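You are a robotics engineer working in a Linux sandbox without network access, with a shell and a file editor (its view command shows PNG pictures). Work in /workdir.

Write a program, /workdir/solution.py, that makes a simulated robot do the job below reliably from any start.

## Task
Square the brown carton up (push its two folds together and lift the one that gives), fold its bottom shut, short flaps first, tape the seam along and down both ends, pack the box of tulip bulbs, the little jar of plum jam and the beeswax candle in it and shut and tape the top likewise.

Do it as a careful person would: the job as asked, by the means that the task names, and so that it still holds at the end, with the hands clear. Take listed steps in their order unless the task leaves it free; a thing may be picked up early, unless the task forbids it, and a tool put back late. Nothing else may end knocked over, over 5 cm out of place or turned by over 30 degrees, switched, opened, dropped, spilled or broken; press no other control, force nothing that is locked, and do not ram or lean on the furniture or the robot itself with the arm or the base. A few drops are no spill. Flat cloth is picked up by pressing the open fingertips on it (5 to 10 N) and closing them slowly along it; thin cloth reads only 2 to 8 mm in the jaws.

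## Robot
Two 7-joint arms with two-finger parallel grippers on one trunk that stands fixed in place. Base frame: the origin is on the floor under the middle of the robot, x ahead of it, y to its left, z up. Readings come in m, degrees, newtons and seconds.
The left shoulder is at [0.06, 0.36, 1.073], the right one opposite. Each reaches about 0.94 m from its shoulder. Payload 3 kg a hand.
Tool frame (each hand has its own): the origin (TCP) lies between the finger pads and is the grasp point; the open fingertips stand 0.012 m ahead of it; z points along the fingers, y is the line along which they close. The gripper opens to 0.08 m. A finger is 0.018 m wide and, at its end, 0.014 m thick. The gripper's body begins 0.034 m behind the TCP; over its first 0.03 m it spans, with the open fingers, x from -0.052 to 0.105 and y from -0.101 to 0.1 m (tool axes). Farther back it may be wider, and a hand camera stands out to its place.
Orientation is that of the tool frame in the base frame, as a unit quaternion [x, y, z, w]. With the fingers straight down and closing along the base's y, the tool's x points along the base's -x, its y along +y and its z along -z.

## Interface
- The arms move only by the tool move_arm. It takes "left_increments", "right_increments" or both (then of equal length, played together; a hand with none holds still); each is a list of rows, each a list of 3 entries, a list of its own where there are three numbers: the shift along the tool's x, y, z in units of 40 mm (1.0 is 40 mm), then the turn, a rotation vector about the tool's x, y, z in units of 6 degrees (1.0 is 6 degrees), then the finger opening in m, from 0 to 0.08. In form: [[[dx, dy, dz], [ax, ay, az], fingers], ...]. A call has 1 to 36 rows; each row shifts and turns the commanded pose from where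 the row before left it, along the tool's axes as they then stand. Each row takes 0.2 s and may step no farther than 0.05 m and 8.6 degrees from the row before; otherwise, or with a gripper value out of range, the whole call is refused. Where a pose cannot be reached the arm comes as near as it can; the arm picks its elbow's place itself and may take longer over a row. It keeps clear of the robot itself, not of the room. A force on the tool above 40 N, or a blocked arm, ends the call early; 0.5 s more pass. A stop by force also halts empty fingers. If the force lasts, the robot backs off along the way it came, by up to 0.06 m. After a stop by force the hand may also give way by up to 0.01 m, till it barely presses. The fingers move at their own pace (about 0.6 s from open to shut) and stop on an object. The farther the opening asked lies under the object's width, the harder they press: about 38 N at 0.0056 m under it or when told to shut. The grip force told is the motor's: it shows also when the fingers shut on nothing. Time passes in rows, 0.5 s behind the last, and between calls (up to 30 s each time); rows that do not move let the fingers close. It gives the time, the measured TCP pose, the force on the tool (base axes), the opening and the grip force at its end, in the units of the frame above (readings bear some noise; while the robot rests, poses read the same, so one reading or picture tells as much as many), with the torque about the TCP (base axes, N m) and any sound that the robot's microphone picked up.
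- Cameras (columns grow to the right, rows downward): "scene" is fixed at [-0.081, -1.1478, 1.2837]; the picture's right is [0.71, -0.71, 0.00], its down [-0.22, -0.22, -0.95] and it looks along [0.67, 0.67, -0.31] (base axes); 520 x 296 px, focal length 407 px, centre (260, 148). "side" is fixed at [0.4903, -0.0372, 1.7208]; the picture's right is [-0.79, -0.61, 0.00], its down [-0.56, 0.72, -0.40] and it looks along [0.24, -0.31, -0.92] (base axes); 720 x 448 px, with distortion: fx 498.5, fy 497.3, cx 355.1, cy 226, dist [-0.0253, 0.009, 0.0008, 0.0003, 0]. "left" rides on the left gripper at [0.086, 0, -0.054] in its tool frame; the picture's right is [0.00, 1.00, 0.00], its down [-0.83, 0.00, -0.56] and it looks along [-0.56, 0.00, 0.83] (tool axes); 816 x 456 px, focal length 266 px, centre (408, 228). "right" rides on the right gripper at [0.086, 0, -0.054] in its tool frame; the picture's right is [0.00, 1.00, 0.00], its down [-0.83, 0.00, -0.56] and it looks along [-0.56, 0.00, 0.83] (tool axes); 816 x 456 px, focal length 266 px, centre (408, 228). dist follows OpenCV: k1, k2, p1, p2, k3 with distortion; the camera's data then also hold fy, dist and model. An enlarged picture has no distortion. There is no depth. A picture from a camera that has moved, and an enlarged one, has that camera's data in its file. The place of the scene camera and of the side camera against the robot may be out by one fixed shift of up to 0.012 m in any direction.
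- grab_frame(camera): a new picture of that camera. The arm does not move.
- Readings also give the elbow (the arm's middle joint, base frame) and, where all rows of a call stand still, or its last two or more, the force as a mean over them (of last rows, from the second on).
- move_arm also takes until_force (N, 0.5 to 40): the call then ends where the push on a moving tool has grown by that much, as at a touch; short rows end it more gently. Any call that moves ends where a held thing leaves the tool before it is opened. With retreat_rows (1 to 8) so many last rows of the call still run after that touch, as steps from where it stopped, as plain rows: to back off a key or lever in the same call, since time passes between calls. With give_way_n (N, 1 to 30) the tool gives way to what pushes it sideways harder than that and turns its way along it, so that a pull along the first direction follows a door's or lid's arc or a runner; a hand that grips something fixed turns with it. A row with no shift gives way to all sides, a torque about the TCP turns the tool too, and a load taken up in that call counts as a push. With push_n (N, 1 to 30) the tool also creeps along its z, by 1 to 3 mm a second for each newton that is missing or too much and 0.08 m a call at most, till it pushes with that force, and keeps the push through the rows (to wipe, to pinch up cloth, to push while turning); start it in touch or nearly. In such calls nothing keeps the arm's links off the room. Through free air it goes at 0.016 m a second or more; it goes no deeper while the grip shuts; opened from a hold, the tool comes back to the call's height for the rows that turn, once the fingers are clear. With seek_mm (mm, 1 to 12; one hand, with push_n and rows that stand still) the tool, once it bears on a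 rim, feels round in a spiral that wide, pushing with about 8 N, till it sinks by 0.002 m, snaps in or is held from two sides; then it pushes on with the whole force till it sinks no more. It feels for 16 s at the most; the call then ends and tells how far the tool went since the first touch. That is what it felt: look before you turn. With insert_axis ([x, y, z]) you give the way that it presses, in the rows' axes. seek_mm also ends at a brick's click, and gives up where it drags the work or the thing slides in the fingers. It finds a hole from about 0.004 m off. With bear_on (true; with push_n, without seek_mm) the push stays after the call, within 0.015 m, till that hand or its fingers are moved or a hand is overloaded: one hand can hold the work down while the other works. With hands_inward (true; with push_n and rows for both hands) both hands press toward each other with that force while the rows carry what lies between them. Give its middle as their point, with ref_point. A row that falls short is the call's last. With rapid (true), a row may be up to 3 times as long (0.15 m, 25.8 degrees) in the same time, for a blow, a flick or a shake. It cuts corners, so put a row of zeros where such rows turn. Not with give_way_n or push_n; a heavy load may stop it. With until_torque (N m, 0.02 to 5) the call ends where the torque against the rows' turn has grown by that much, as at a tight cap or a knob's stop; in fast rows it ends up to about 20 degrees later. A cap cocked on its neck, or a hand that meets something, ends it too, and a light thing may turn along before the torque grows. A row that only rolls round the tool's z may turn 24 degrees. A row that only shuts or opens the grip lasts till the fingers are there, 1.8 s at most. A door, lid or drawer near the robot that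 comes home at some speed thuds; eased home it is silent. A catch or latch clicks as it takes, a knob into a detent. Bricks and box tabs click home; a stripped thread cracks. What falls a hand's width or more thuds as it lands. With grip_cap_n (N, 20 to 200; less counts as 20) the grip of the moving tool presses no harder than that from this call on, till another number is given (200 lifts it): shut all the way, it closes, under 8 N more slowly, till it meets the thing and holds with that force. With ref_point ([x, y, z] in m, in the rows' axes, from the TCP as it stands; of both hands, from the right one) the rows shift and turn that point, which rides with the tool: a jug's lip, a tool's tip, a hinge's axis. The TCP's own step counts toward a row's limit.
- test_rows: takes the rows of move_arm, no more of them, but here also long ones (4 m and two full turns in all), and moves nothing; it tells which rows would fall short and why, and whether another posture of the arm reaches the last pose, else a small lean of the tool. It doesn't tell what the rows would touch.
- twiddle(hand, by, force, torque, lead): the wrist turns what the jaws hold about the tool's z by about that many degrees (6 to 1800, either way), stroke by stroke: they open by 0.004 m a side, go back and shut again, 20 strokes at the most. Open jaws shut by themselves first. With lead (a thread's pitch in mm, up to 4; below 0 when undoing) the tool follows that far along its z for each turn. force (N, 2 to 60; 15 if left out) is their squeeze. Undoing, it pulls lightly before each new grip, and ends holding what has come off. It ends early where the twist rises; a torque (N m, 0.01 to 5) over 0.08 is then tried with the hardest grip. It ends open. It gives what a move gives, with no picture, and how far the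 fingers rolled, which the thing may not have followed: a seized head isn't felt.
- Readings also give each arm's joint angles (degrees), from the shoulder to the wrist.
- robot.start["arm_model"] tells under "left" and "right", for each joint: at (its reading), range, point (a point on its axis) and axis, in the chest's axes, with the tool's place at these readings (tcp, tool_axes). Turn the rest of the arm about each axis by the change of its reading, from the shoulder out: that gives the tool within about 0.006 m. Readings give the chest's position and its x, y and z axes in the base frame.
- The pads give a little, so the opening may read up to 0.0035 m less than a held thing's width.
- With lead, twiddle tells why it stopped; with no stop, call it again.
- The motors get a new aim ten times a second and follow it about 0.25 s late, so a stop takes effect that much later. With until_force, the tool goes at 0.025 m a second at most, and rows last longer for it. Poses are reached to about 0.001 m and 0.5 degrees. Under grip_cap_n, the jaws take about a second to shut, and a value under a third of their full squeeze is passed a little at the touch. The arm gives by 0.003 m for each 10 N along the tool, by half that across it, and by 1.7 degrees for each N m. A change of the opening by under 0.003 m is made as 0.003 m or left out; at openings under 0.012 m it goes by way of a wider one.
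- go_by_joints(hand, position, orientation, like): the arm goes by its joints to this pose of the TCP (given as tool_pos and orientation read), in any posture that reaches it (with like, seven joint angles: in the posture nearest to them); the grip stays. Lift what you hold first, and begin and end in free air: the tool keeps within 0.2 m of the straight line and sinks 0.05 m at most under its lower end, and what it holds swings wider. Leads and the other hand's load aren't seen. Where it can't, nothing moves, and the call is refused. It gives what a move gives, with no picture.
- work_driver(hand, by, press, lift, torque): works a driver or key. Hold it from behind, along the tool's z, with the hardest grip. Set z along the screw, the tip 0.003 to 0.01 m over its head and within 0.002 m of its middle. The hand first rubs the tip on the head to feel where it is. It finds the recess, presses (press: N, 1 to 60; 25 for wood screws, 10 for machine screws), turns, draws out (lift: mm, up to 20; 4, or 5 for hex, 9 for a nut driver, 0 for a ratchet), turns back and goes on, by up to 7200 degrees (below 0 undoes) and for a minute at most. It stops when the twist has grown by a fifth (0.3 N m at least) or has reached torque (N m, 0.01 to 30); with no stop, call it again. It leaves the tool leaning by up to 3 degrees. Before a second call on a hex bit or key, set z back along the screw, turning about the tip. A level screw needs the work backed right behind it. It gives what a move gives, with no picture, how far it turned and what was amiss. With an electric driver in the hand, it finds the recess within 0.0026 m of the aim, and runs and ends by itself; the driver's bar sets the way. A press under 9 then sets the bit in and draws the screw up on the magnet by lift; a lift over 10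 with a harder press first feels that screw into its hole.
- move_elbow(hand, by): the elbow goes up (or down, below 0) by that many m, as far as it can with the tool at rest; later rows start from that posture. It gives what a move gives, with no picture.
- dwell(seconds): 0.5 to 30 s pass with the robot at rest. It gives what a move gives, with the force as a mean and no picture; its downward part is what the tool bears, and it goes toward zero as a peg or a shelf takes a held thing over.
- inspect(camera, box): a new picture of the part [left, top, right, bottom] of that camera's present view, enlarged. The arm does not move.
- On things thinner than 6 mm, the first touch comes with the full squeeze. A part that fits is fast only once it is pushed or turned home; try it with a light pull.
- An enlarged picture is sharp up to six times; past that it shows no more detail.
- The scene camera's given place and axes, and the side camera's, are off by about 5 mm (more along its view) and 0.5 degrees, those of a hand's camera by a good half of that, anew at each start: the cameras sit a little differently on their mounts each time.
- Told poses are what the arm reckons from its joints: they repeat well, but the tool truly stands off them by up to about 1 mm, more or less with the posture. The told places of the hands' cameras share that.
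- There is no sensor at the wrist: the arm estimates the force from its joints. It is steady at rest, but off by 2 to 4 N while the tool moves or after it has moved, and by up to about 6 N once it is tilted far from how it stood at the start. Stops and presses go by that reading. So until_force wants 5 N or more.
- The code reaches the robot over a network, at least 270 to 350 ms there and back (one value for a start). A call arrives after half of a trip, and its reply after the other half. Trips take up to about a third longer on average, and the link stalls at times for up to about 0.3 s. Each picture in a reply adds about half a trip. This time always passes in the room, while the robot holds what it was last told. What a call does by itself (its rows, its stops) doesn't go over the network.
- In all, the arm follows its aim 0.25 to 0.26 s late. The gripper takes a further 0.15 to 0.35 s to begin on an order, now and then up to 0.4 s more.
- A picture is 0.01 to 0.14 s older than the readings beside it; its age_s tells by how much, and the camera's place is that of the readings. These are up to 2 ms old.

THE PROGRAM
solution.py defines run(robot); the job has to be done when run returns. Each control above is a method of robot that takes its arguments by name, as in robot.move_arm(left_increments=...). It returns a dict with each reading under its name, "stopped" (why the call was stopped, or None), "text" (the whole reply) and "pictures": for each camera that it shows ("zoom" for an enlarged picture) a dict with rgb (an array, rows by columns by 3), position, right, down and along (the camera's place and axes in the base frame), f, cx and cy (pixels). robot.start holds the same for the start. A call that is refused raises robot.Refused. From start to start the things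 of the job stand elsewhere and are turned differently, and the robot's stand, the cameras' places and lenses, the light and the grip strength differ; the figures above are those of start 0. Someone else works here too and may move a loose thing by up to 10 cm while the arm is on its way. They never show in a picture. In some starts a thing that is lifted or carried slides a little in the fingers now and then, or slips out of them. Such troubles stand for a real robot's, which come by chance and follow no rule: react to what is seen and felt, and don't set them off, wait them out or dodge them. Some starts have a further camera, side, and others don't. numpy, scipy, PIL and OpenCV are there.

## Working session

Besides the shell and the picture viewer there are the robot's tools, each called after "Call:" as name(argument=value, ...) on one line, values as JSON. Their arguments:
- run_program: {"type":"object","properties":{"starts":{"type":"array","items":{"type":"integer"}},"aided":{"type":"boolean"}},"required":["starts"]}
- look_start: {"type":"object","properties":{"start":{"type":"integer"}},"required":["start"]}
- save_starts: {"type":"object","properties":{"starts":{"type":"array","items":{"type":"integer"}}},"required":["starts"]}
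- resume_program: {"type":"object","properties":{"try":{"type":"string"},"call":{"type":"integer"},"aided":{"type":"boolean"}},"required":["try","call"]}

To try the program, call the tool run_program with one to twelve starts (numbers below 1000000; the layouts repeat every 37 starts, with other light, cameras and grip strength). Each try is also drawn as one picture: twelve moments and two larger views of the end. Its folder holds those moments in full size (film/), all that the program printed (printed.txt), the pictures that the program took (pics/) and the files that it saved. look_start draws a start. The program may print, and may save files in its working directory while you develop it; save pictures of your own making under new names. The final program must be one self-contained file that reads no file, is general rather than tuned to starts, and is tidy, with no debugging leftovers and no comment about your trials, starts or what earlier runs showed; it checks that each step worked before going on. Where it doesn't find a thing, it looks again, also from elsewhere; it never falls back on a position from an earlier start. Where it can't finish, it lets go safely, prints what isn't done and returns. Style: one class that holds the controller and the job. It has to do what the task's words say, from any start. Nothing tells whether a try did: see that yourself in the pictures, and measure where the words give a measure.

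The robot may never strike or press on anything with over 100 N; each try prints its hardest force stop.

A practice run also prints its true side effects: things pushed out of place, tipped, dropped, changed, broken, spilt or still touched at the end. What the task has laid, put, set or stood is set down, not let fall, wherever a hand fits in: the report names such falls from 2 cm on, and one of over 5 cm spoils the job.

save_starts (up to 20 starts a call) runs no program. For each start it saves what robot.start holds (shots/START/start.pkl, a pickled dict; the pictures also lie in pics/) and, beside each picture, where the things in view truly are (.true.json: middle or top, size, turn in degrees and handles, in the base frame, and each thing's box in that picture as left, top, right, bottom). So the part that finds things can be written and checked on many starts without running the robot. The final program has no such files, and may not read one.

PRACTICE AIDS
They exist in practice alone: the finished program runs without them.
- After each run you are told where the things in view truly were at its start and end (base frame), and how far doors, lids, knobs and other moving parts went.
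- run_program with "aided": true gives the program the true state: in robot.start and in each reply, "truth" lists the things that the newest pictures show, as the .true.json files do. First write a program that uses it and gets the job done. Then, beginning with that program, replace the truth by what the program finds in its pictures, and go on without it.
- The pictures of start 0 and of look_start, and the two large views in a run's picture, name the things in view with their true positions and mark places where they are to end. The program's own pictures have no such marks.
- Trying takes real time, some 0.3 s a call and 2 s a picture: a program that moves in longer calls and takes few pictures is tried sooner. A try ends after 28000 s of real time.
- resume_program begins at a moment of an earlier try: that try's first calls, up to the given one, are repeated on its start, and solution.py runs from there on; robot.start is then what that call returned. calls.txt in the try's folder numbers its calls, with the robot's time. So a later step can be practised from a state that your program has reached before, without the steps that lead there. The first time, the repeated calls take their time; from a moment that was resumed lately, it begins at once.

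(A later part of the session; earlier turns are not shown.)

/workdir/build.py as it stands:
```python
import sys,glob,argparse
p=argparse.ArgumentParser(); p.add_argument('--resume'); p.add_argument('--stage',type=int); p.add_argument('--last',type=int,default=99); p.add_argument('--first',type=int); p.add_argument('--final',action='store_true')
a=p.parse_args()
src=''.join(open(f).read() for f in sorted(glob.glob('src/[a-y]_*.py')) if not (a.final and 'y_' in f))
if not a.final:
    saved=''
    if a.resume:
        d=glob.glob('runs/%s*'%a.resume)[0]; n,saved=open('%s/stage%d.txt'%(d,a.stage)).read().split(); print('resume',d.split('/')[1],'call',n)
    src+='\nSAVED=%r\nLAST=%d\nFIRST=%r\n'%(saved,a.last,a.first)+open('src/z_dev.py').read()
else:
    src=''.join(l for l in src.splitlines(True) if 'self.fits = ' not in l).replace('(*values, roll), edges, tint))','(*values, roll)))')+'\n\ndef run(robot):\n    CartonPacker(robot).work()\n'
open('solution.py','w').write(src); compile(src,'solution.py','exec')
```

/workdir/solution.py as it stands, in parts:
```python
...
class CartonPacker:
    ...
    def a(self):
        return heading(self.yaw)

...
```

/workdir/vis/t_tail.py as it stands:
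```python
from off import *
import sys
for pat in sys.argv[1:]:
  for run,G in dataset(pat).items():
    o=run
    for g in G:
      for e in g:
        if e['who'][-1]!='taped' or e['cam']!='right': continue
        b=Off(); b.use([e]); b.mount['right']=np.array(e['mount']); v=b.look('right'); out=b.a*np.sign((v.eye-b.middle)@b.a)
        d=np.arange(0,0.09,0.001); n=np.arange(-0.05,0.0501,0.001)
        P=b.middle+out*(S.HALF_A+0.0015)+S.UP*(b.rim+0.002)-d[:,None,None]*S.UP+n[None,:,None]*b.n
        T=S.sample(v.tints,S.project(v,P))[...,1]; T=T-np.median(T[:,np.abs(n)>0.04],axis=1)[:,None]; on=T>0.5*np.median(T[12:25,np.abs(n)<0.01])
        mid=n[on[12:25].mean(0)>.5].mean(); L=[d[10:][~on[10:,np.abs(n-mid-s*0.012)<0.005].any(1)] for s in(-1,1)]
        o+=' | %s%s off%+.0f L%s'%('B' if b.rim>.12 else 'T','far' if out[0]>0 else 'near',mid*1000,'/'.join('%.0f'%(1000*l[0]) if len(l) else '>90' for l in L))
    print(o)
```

```bash
cd /workdir && grep -E 'end_tape|press_roller|leave_carton|SEE tape' runs/093_start57/log.txt | cut -c1-220; cd vis && OMP_NUM_THREADS=1 python3 t_tail.py '093*'
```

```text
SEE tape gun (781 -697) 2.6 tip0 e0.56 t0.77 ERR(1.0 -0.2) -0.4 tilt0 z29 cpu2.9
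SEE tape gun (779 -697) 2.5 tip0 e0.37 t0.72 ERR(-0.9 -0.1) -0.5 tilt0 z29 cpu4.5
#149 t370 start_tape>press_roller |R p(869 -215 1003) F(-2 2 -5) g22.1 HELD(-27 17 11)h(62 -0 -19)t92 G21 T(-0.39 0.33 0.32) >> (603 -209 889) y-16.0 t90 w87 b[90 90 90 90]
#150 t373 press_roller>roll |R p(868 -216 1002) F(-3 1 -5) g22.1 HELD(-27 18 12)h(61 -0 -20)t92 G22 T(-0.44 0.37 0.33) >> (603 -209 889) y-16.0 t90 w87 b[90 90 90 90]
#151 t375 press_roller>roll |R p(863 -214 1002) F(-2 2 -7) g22.1 HELD(-28 17 11)h(61 0 -19)t92 G21 T(-0.24 0.49 0.26) >> (603 -209 889) y-16.0 t90 w87 b[90 90 90 90]
#152 t377 press_roller>roll |R p(861 -213 1002) F(0 1 -6) g22.1 HELD(-27 18 12)h(61 0 -19)t92 G22 T(-0.42 0.50 0.15) >> (603 -209 889) y-16.0 t90 w87 b[90 90 90 90]
#153 t379 press_roller>roll |R p(859 -213 1003) F(2 1 -6) g22.1 HELD(-27 17 12)h(61 -0 -19)t92 G21 T(-0.64 0.57 -0.15) >> (602 -209 889) y-16.0 t90 w87 b[90 90 90 90]
#154 t381 press_roller>roll |R p(858 -213 1003) F(3 2 -5) g22.1 HELD(-27 18 12)h(62 -1 -20)t91 G22 T(-0.71 0.48 -0.19) >> (602 -208 889) y-16.0 t90 w87 b[90 90 90 90]
#155 t383 press_roller>roll |R p(858 -213 1002) F(4 1 -7) g22.1 HELD(-27 17 11)h(61 -0 -19)t91 G20 T(-0.57 0.56 -0.26) >> (602 -208 889) y-16.0 t90 w87 b[90 90 90 90]
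#157 t392 start_tape>press_roller |R p(734 -172 1130) F(-2 3 -6) g22.1 TXT heard: rip HELD(-28 17 12)h(61 1 -18)t91 G20 T(-0.55 -0.06 0.46) >> (603 -209 889) y-16.0 t90 w87 b[90 90 90 90]
#158 t394 press_roller>roll |R p(734 -173 1131) F(-2 4 -5) g22.1 HELD(-28 17 12)h(61 1 -19)t91 G21 T(-0.54 -0.12 0.46) >> (603 -209 889) y-16.0 t90 w87 b[90 90 90 90]
#159 t396 press_roller>roll |R p(735 -173 1126) F(-2 3 -7) g22.1 HELD(-28 17 12)h(61 1 -19)t91 G21 T(-0.58 0.05 0.45) >> (603 -209 889) y-16.0 t90 w87 b[90 90 90 90]
#160 t398 press_roller>roll |R p(735 -172 1124) F(-1 3 -3) g22.1 HELD(-27 17 11)h(61 1 -19)t91 G21 T(-0.55 -0.09 0.40) >> (603 -209 889) y-16.0 t90 w87 b[90 90 90 90]
#161 t400 press_roller>roll |R p(734 -173 1124) F(-0 4 2) g22.1 HELD(-27 16 12)h(62 1 -18)t91 G21 T(-0.51 0.03 0.49) >> (603 -209 889) y-16.0 t90 w87 b[90 90 90 90]
#168 t422 end_tape>roll |R p(481 -92 1114) F(-0 4 -0) g22.1 TXT heard: rip, rip, rip, rip, rip HELD(-27 18 11)h(62 -0 -18)t91 G21 T(-0.70 -0.17 0.05) >> (603 -208 889) y-16.0 t90 w87 b[90 90 90 90]
#170 t430 end_tape>roll |R p(396 -66 1063) F(-1 4 -7) g22.1 HELD(-28 18 11)h(61 0 -18)t90 G21 T(-0.29 -0.50 0.44) >> (603 -208 889) y-16.0 t90 w87 b[90 90 90 90]
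#171 t436 end_tape>roll |R p(358 -53 1004) F(-2 4 -6) g22.1 HELD(-27 18 11)h(61 0 -18)t90 G22 T(-0.09 -0.68 0.42) >> (603 -209 889) y-16.0 t90 w87 b[90 90 90 90]
#172 t437 end_tape>press_roller |R p(358 -53 995) F(-1 4 -7) g22.1 HELD(-28 18 12)h(61 0 -18)t90 G21 T(-0.34 -0.66 0.49) >> (603 -209 889) y-16.0 t90 w87 b[90 90 90 90]
#173 t439 press_roller>roll |R p(358 -53 995) F(-1 4 -8) g22.1 HELD(-27 18 11)h(62 0 -18)t90 G21 T(-0.36 -0.64 0.52) >> (603 -209 889) y-16.0 t90 w87 b[90 90 90 90]
#174 t442 press_roller>roll |R p(363 -55 995) F(-2 4 -6) g22.1 HELD(-27 17 12)h(61 1 -18)t90 G21 T(0.03 -0.78 0.45) >> (603 -209 889) y-16.0 t90 w87 b[90 90 90 90]
#175 t444 press_roller>roll |R p(366 -55 996) F(-2 4 -6) g22.1 HELD(-28 17 11)h(62 -0 -17)t90 G21 T(0.02 -0.86 0.37) >> (603 -209 889) y-16.0 t90 w87 b[90 90 90 90]
#176 t446 press_roller>roll |R p(368 -56 996) F(-6 5 -6) g22.1 TXT heard: rip HELD(-27 17 12)h(61 0 -17)t90 G21 T(-0.04 -0.73 0.73) >> (604 -209 889) y-16.0 t90 w87 b[90 90 90 90]
#177 t448 press_roller>roll |R p(368 -56 995) F(-6 5 -5) g22.1 HELD(-28 17 12)h(62 1 -17)t90 G21 T(0.11 -0.70 0.76) >> (604 -209 889) y-16.0 t90 w87 b[90 90 90 90]
#178 t450 press_roller>roll |R p(369 -56 995) F(-7 4 -5) g22.1 TXT heard: rip HELD(-28 17 11)h(61 1 -17)t90 G21 T(0.07 -0.82 0.74) >> (605 -209 889) y-16.0 t90 w87 b[90 90 90 90]
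#179 t453 end_tape>roll |R p(370 -56 962) F(-6 5 -8) g22.1 TXT heard: rip HELD(-28 17 11)h(62 1 -18)t90 G21 T(-0.35 -0.87 0.59) >> (606 -209 889) y-16.0 t90 w87 b[90 90 90 90]
#180 t456 end_tape>roll |R p(444 -81 1043) F(-1 3 -5) g22.4 HELD(-28 17 12)h(62 2 -17)t90 G21 T(-0.34 -0.62 0.44) >> (606 -209 889) y-16.0 t90 w87 b[90 90 90 90]
#181 t458 end_tape>roll |R p(451 -83 1047) F(0 2 -7) g22.4 HELD(-28 16 11)h(62 2 -18)t90 G22 T(-0.42 -0.30 0.50) >> (606 -209 889) y-16.0 t90 w87 b[90 90 90 90]
#182 t459 end_tape>roll |R p(459 -85 1051) F(-4 4 -5) g22.4 TXT heard: snap HELD(-28 16 11)h(62 2 -18)t90 G21 T(-0.40 -0.57 0.93) >> (606 -209 889) y-16.0 t90 w87 b[90 90 90 90]
#183 t461 end_tape>roll |R p(414 -71 1050) F(-0 3 -8) g22.4 HELD(-27 16 11)h(62 2 -17)t90 G21 T(-0.53 -0.00 0.49) >> (606 -209 889) y-16.0 t90 w87 b[90 90 90 90]
#184 t463 end_tape>roll |R p(392 -64 1146) F(-1 3 -8) g22.4 HELD(-27 17 11)h(61 2 -17)t90 G21 T(-0.66 -0.16 0.55) >> (606 -209 889) y-16.0 t90 w87 b[90 90 90 90]
#185 t465 lay_tape>leave_carton |L p(706 113 1068) F(-0 -1 -1) g79.5 HELD(-29 17 11)h(62 2 -17)t90 G21 T(-0.46 -0.25 0.48) >> (605 -208 889) y-16.0 t90 w87 b[90 90 90 90]
#186 t473 lay_tape>leave_carton |R p(688 -449 884) F(-2 2 -6) g22.1 HELD(-28 18 12)h(61 1 -19)t2 G21 T(0.33 0.13 -0.01) >> (605 -208 889) y-16.0 t90 w87 b[90 90 90 90]
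#187 t477 lay_tape>leave_carton |R p(754 -714 885) F(-3 1 -6) g22.1 HELD(-28 17 12)h(61 0 -19)t2 G21 T(0.26 -0.06 -0.05) >> (605 -208 889) y-16.0 t90 w87 b[90 90 90 90]
SEE tape gun (782 -696) 2.6 tip0 e0.56 t0.78 ERR(0.7 -0.1) -0.4 tilt0 z29 cpu2.7
#194 t492 lay_tape>leave_carton
SEE tape [0.74 0.81 0.75 0.8 ] 
093_start57 | Bfar off+1 L63/65 | Bnear off+0 L61/59
```

```bash
cd /workdir && cat src/a_sight.py; python3 build.py --final; python3 -m pyflakes solution.py 2>&1 | head; grep -n "edges, tint\|self.fits" solution.py; wc solution.py
```

```text
# A box is its middle and three half axes. A figure is a function of some values, the first three of
# them x, y and yaw, and of the eye's place; it gives a thing's edges as lines, and the boxes that hide them.
BOX_EDGES = np.array([[np.roll([end, u, v], axis) for end in (-1, 1)] for axis in range(3) for u in (-1, 1) for v in (-1, 1)])
OPPONENTS = np.array([[1, -1, 0], [0, 1, -1], [1 / 3, 1 / 3, 1 / 3]], np.float32).T
FAINT = 0.02                        # the slope of an edge that just counts
CHANCE = 0.15                       # this share of a figure lies on some edge anyway


def box_lines(boxes):
    return (boxes[:, None, None, 0] + np.einsum("eci,bij->becj", BOX_EDGES, boxes[:, 1:])).reshape(-1, 2, 3)


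def drum_lines(middle, half_axis, radius, eye):
    """The outline of a cylinder: its nearer end, as far as it shows, and its flanks with the arc between them."""
    half_axis = half_axis * np.sign(half_axis @ (eye - middle))
    side = unit(np.cross(half_axis, eye - middle))
    front = unit(np.cross(side, half_axis))
    flank = np.arccos(min(1.0, radius / (front @ (eye - middle))))
    around = np.pi if half_axis @ (eye - middle - 2 * half_axis) > 0 else flank
    near, far = [middle + half_axis * end + radius * (np.outer(np.cos(angles), front) + np.outer(np.sin(angles), side))
                 for end, angles in ((1, np.linspace(-around, around, 29)), (-1, np.linspace(-flank, flank, 13)))]
    rest = np.vstack([far[0] + 2 * half_axis, far, far[-1] + 2 * half_axis])
    return np.vstack([np.stack([way[:-1], way[1:]], axis=1) for way in (near, rest)])


def make_view(picture, eye, hidden):
    """A picture made ready for fitting. `hidden` lists point sets whose hulls block the sight."""
    view = SimpleNamespace(eye=eye, axes=np.column_stack([picture[key] for key in ("right", "down", "along")]),
                           f=picture["f"], centre=np.array([picture["cx"], picture["cy"]]) - 0.5)
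    free = np.pad(np.ones(np.subtract(picture["rgb"].shape[:2], (32, 4)), np.float32), ((2, 30), (2, 2)))
    for points in hidden:
        cv2.fillConvexPoly(free, cv2.convexHull(project(view, points).astype(np.int32)), 0.0)
    view.free = free
    view.tints = np.log(cv2.GaussianBlur(picture["rgb"].astype(np.float32), (0, 0), 0.8) + 15) @ OPPONENTS
    pixels = project(view, TABLE_TOP[::7])
    wood = sample(view.tints, pixels[sample(free, pixels) > 0])
    if len(wood):
        view.tints -= np.median(wood[wood[:, 2] >= np.percentile(wood[:, 2], 65)], axis=0)
    view.slopes = dx, dy = [cv2.Sobel(view.tints, -1, x, 1 - x, scale=1 / 8) * free[..., None] for x in (1, 0)]
    # Edges by their doubled direction: so clutter cancels out, and they can be blurred.
    edges = np.dstack([(dy * dy - dx * dx).sum(2), -2 * (dx * dy).sum(2)]) / ((dx * dx + dy * dy).sum(2, keepdims=True) + FAINT ** 2)
    blurred = [cv2.GaussianBlur(edges, (0, 0), sigma) for sigma in (0.5, 3, 10)]
    view.fine, view.coarse = blurred[0] - blurred[2], 1.6 * (blurred[1] - blurred[2])
    return view


def project(view, points):
    local = (points - view.eye) @ view.axes
    return np.clip(local[..., :2] / np.maximum(local[..., 2:], 1e-4) * view.f + view.centre, -5000, 5000)


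def sample(image, pixels):
    column, row = np.moveaxis((pixels + 0.5).astype(int), -1, 0)
    return image[np.clip(row, 0, image.shape[0] - 1), np.clip(column, 0, image.shape[1] - 1)]


def in_sight(eye, points, boxes):
    inverse, size = np.linalg.inv(boxes[:, 1:]), 1 - 0.0002 / np.linalg.norm(boxes[:, None, 1:], axis=3)
    start, ray = (points - boxes[:, None, 0]) @ inverse, (eye - points) @ inverse + 1e-12
    first, second = (-size - start) / ray, (size - start) / ray
    return ~(np.maximum(np.minimum(first, second).max(2), 0) < np.maximum(first, second).min(2)).any(0)


def cut(lines, pieces):
    """The ends of the pieces (line numbers, where along them) of these lines."""
    index, parts = pieces
    return lines[index, :1] + parts[..., None] * (lines[index, 1:] - lines[index, :1])


def seen_pieces(eye, lines, boxes, spacing=0.02):
    """Divides the lines into pieces that span `spacing` radians, and keeps those that no box hides."""
    counts = np.ceil(np.linalg.norm(lines[:, 1] - lines[:, 0], axis=1) / np.linalg.norm(lines.mean(1) - eye, axis=1) / spacing).astype(int)
    index = np.repeat(np.arange(len(lines)), counts)
    parts = ((np.arange(len(index)) - np.repeat(np.cumsum(counts) - counts, counts))[:, None] + [0, 1]) / counts[index, None]
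    keep = in_sight(eye, cut(lines, (index, parts)).mean(1), boxes)
    return index[keep], parts[keep]


def support(view, edges, ends):
    """How many pixels of the pieces lie on like edges, and how many are in view."""
    pixels = project(view, ends)
    middle, (dx, dy) = pixels.mean(-2), np.moveaxis(pixels[..., 1, :] - pixels[..., 0, :], -1, 0)
    found, length = sample(edges, middle), np.hypot(dx, dy) + 1e-6
    along = (found[..., 0] * (dx * dx - dy * dy) + found[..., 1] * 2 * dx * dy) / length
    return (np.array([along, length]) * sample(view.free, middle)).sum(-1)


def outline(view, figure, values, spacing=0.02):
    lines, boxes = figure(values, view.eye)
    return cut(lines, seen_pieces(view.eye, lines, boxes, spacing))


def rating(views, figure, values):
    return sum(support(view, view.fine, outline(view, figure, values)) for view in views)


def scan(views, figure, values, index, options, part=slice(None)):
    """The values with the best of the options at this index, judged by the part of the figure's lines that moves."""
    lines, boxes = figure(values, None)
    others, judges = np.delete(lines, part, axis=0), [copy.copy(view) for view in views]
    for view in judges:                 # edges that the rest of the figure explains are left out
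        taken = project(view, cut(others, seen_pieces(view.eye, others, boxes))).astype(np.int32)
        view.free = cv2.polylines(view.free.copy(), taken, False, 0.0, 5)

    def score(trial):
        lines, boxes = figure(trial, None)
        found, length = sum(support(view, view.coarse, cut(lines[part], seen_pieces(view.eye, lines[part], boxes, 0.04))) for view in judges)
        return found - CHANCE * length - min(30, abs(trial[index] - values[index]))

    trials = np.tile(values, (len(options), 1))
    trials[:, index] = options
    return max([values, *trials], key=score)


def peaks(places, scores, count, distance):
    """The best few of the places (x, y, yaw) that lie apart."""
    found = []
    for _ in range(count):
        found.append(places[scores.argmax()])
        scores = np.where(np.linalg.norm((places - found[-1]) * [1, 1, 0.002], axis=1) < distance, -np.inf, scores)
    return found


def slide(views, figure, values, reach, twists, count, step):
    """The few places round that of `values` where the figure fits best."""
    offsets = np.arange(-(reach // step), reach // step + 1) * step
    shifts = np.array([(x, y, 0) for x in offsets for y in offsets if np.hypot(x, y) <= reach])
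    turned = [np.r_[values[:2], values[2] + twist, values[3:]] for twist in twists]
    scores = [sum(support(view, view.coarse, outline(view, figure, trial, 6 * step) + shifts[:, None, None])[0] for view in views) for trial in turned]
    places = np.vstack([trial[:3] + shifts for trial in turned])
    return [np.r_[place, values[3:]] for place in peaks(places, np.ravel(scores), count, 2.5 * step)]


def nearest_edges(view, pixels, reach):
    """For pieces given by their ends' pixels: their normals, and the place and weight of the edges beside them."""
    run = pixels[:, 1] - pixels[:, 0]
    normals = run[:, ::-1] * [1, -1] / (np.linalg.norm(run, axis=1, keepdims=True) + 1e-6)
    offsets = np.arange(-reach, reach + 0.1, 0.25)
    probes = (pixels.mean(1)[:, None] + offsets[:, None] * normals[:, None]).astype(np.float32)
    dx, dy = [cv2.remap(slope, probes, None, cv2.INTER_LINEAR) for slope in view.slopes]
    power = ((dx * normals[:, None, :1] + dy * normals[:, None, 1:]) ** 2).sum(2)
    crest = (power >= np.roll(power, 1, 1)) & (power > np.roll(power, -1, 1)) & (np.abs(offsets) < reach)
    weights = crest * power / (power + 2 * FAINT ** 2) * np.exp(-(offsets / reach) ** 2)
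    return normals, probes[np.arange(len(probes)), weights.argmax(1)], weights.max(1)


def snap(views, figure, values, leeway, reaches=(7, 4, 2.5, 2)):
    """Draws the figure onto the edges next to it; each value may stray by about its leeway."""
    start = values
    for reach in reaches:
        marks = []
        for view in views:
            lines, boxes = figure(values, view.eye)
            pieces = seen_pieces(view.eye, lines, boxes)
            if len(pieces[0]):
                marks.append((view, pieces, *nearest_edges(view, project(view, cut(lines, pieces)), reach)))

        def misfit(trial):
            return np.concatenate([(trial - start) / leeway] + [
                weights * ((project(view, cut(figure(trial, view.eye)[0], pieces).mean(1)) - targets) * normals).sum(1)
                for view, pieces, normals, targets, weights in marks])

        values = least_squares(misfit, values, loss="cauchy", f_scale=reach / 3, x_scale=leeway, max_nfev=3).x
        values = np.where(np.abs(values - start) < 5 * leeway, values, start)
    return values


def carton_boxes(values, rim):
    """The upper flaps, the walls and the lower flaps. Values: x, y, yaw, wall angle and, standing, flap angles."""
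    (a, n), swing, centre = axes(values[2]), np.radians(values[3]), np.r_[values[:2], TABLE]
    if rim is None:
        across, axis, folds = a * np.cos(swing) + UP * np.sin(swing), n, np.zeros((4, 1))
        centre += UP * CARD + (across - a) * SHORT_WALL / 2
    else:
        across, axis, folds = heading(values[2] + values[3]), UP, np.radians(values[4:])[:, None]
        centre += UP * (rim - WALL_HEIGHT / 2)
    spans = np.array([a * (HALF_A - CARD / 2), across * (HALF_N - CARD / 2)])
    offsets, widths = np.vstack([spans, -spans]), spans[[1, 0, 1, 0]]
    along = widths / np.linalg.norm(widths, axis=1, keepdims=True)
    out = offsets - along * (offsets * along).sum(1, keepdims=True)
    out /= np.linalg.norm(out, axis=1, keepdims=True)
    middles, heights = centre + offsets + out * CARD / 2, np.outer(WALL_HEIGHT / 2 - np.tile([SHORT_DROP, 0], 2), axis)
    upper, lower = [[middles + heights * end + way * FLAP / 2, widths - along * SLOT, way * FLAP / 2, face * CARD / 2] for end, way, face in (
        (1, axis * np.cos(folds) - out * np.sin(folds), out * np.cos(folds) + axis * np.sin(folds)), (-1, np.tile(-axis, (4, 1)), out))]
    boxes = np.hstack([upper, [middles, widths, heights, out * CARD / 2], lower]).swapaxes(0, 1)
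    return boxes[:8] if rim == RIM_UPRIGHT else boxes


def thing_parts(name, roll, values, floor=0.0):
    """Each part of a loose thing as a box, with whether it is round."""
    nose, height = GUN_RESTS[roll] if name == GUN else (0, shape_of(name, roll)[3] / 2)
    rotation = turn(UP, values[2]) @ turn(heading(-90), nose) @ (np.diag([1, -1, 1]) if roll == 180 else turn(heading(0), roll))
    middle = np.r_[values[:2], TABLE + floor + height]
    return [(np.vstack([middle + rotation @ (x, y, (low + high - SHAPES[name][3]) / 2), (rotation * (size[0], size[-1], (high - low) / 2)).T]),
             len(size) == 1) for x, y, low, high, *size in PARTS[name] + [PLATE] * (roll == 180)]


def thing_figure(name, roll, floor, hiding):
    def figure(values, eye):
        parts = thing_parts(name, roll, values, floor)
        lines = [drum_lines(box[0], box[3], np.linalg.norm(box[1]), eye) if is_round else box_lines(box[None]) for box, is_round in parts]
        return np.vstack(lines), np.array([box for box, is_round in parts if not is_round] + list(hiding)).reshape(-1, 4, 3)

    return figure


def filling(boxes):
    cube = np.array(list(itertools.product((-0.65, 0, 0.65), (-0.65, 0, 0.65), (-0.5, 0.5))))
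    return np.vstack([box[0] + cube @ box[1:] for box in boxes])


def tint_share(views, tints, points):
    """For each set of points, the share of them that has one of these tints."""
    found = seen = 0
    for view in views:
        pixels = project(view, points)
        colours, free = sample(view.tints, pixels), sample(view.free, pixels)
        likeness = np.max([np.exp(-(((colours - np.float32(mean)) / np.float32(spread)) ** 2).sum(-1) / 2) for mean, spread in tints], axis=0)
        found, seen = found + (likeness * free).sum(-1), seen + free.sum(-1)
    return found / (seen + 0.1 * points.shape[-2])


def patches(views, tints, boxes, feet, yaws, count):
    """The few places where boxes, given at the origin, show these tints and their surroundings do not."""
    ring = np.array([boxes[0][0] + unit(way) * (np.abs(boxes[0][1:] @ unit(way)).sum() + 0.012) for way in map(heading, range(0, 360, 45))])
    ring[:, 2] = TABLE
    places = np.array([np.c_[feet[:, :2], np.full(len(feet), yaw)] for yaw in yaws]).reshape(-1, 3)
    inner, outer = [np.concatenate([tint_share(views, tints, points @ turn(UP, yaw).T + feet[:, None] * (1, 1, 0)) for yaw in yaws])
                    for points in (filling(boxes), ring)]
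    return peaks(places, inner - 0.7 * outer, count, 0.04)


def circles(views, box, feet, count):
    """The few places where the round top of a part, given at the origin, shows."""
    places, top = feet * (1, 1, 0), drum_lines(box[0], box[3], np.linalg.norm(box[1]), np.ones(3))[:28]
    found, length = sum(support(view, view.coarse, top + places[:, None, None]) for view in views)
    return peaks(places, found / (length + 60), count, 0.04)


def finger_hull(side, gap):
    """Points round one finger, in the tool frame."""
    return np.array([(x, side * (gap / 2 + y), z) for x in (-0.012, 0.012)
                     for y, z in ((-0.003, 0.014), (0.017, 0.014), (-0.003, -0.01), (0.034, -0.025), (0.003, -0.036), (0.034, -0.036))])
python3.13: No module named pyflakes
 1574 10672 88700 solution.py
```

```bash
cd /workdir && python3 - <<'E'
import ast,re,collections
src=open('solution.py').read(); t=ast.parse(src)
names=collections.Counter(re.findall(r'[A-Za-z_][A-Za-z_0-9]*',src))
defs=[]
for n in ast.walk(t):
    if isinstance(n,(ast.FunctionDef,ast.ClassDef)): defs.append(n.name)
    if isinstance(n,(ast.Import,ast.ImportFrom)): defs+= [(a.asname or a.name) for a in n.names]
for n in t.body:
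    if isinstance(n,ast.Assign):
        for x in ast.walk(n.targets[0]):
            if isinstance(x,ast.Name): defs.append(x.id)
print([d for d in defs if names[d]<2])
# unused locals
for f in ast.walk(t):
    if isinstance(f,ast.FunctionDef):
        st={x.id for x in ast.walk(f) if isinstance(x,ast.Name) and isinstance(x.ctx,ast.Store)}|{a.arg for a in f.args.args}
        ld={x.id for x in ast.walk(f) if isinstance(x,ast.Name) and isinstance(x.ctx,ast.Load)}
        u=st-ld-{'_','self'}
        if u: print(f.name,u)
print(max(len(l) for l in src.splitlines()), sum(len(l)>140 for l in src.splitlines()))
E
cp solution.py tmp/final_1.py; tail -8 solution.py
```

```text
['__init__']
carton_figure {'eye'}
figure {'eye'}
152 9
                self.let_go()
            self.travel(*map(self.rest_pose, HANDS))
        except (RuntimeError, self.robot.Refused) as trouble:
            print(f"Taking the hands away: {trouble}")


def run(robot):
    CartonPacker(robot).work()
```

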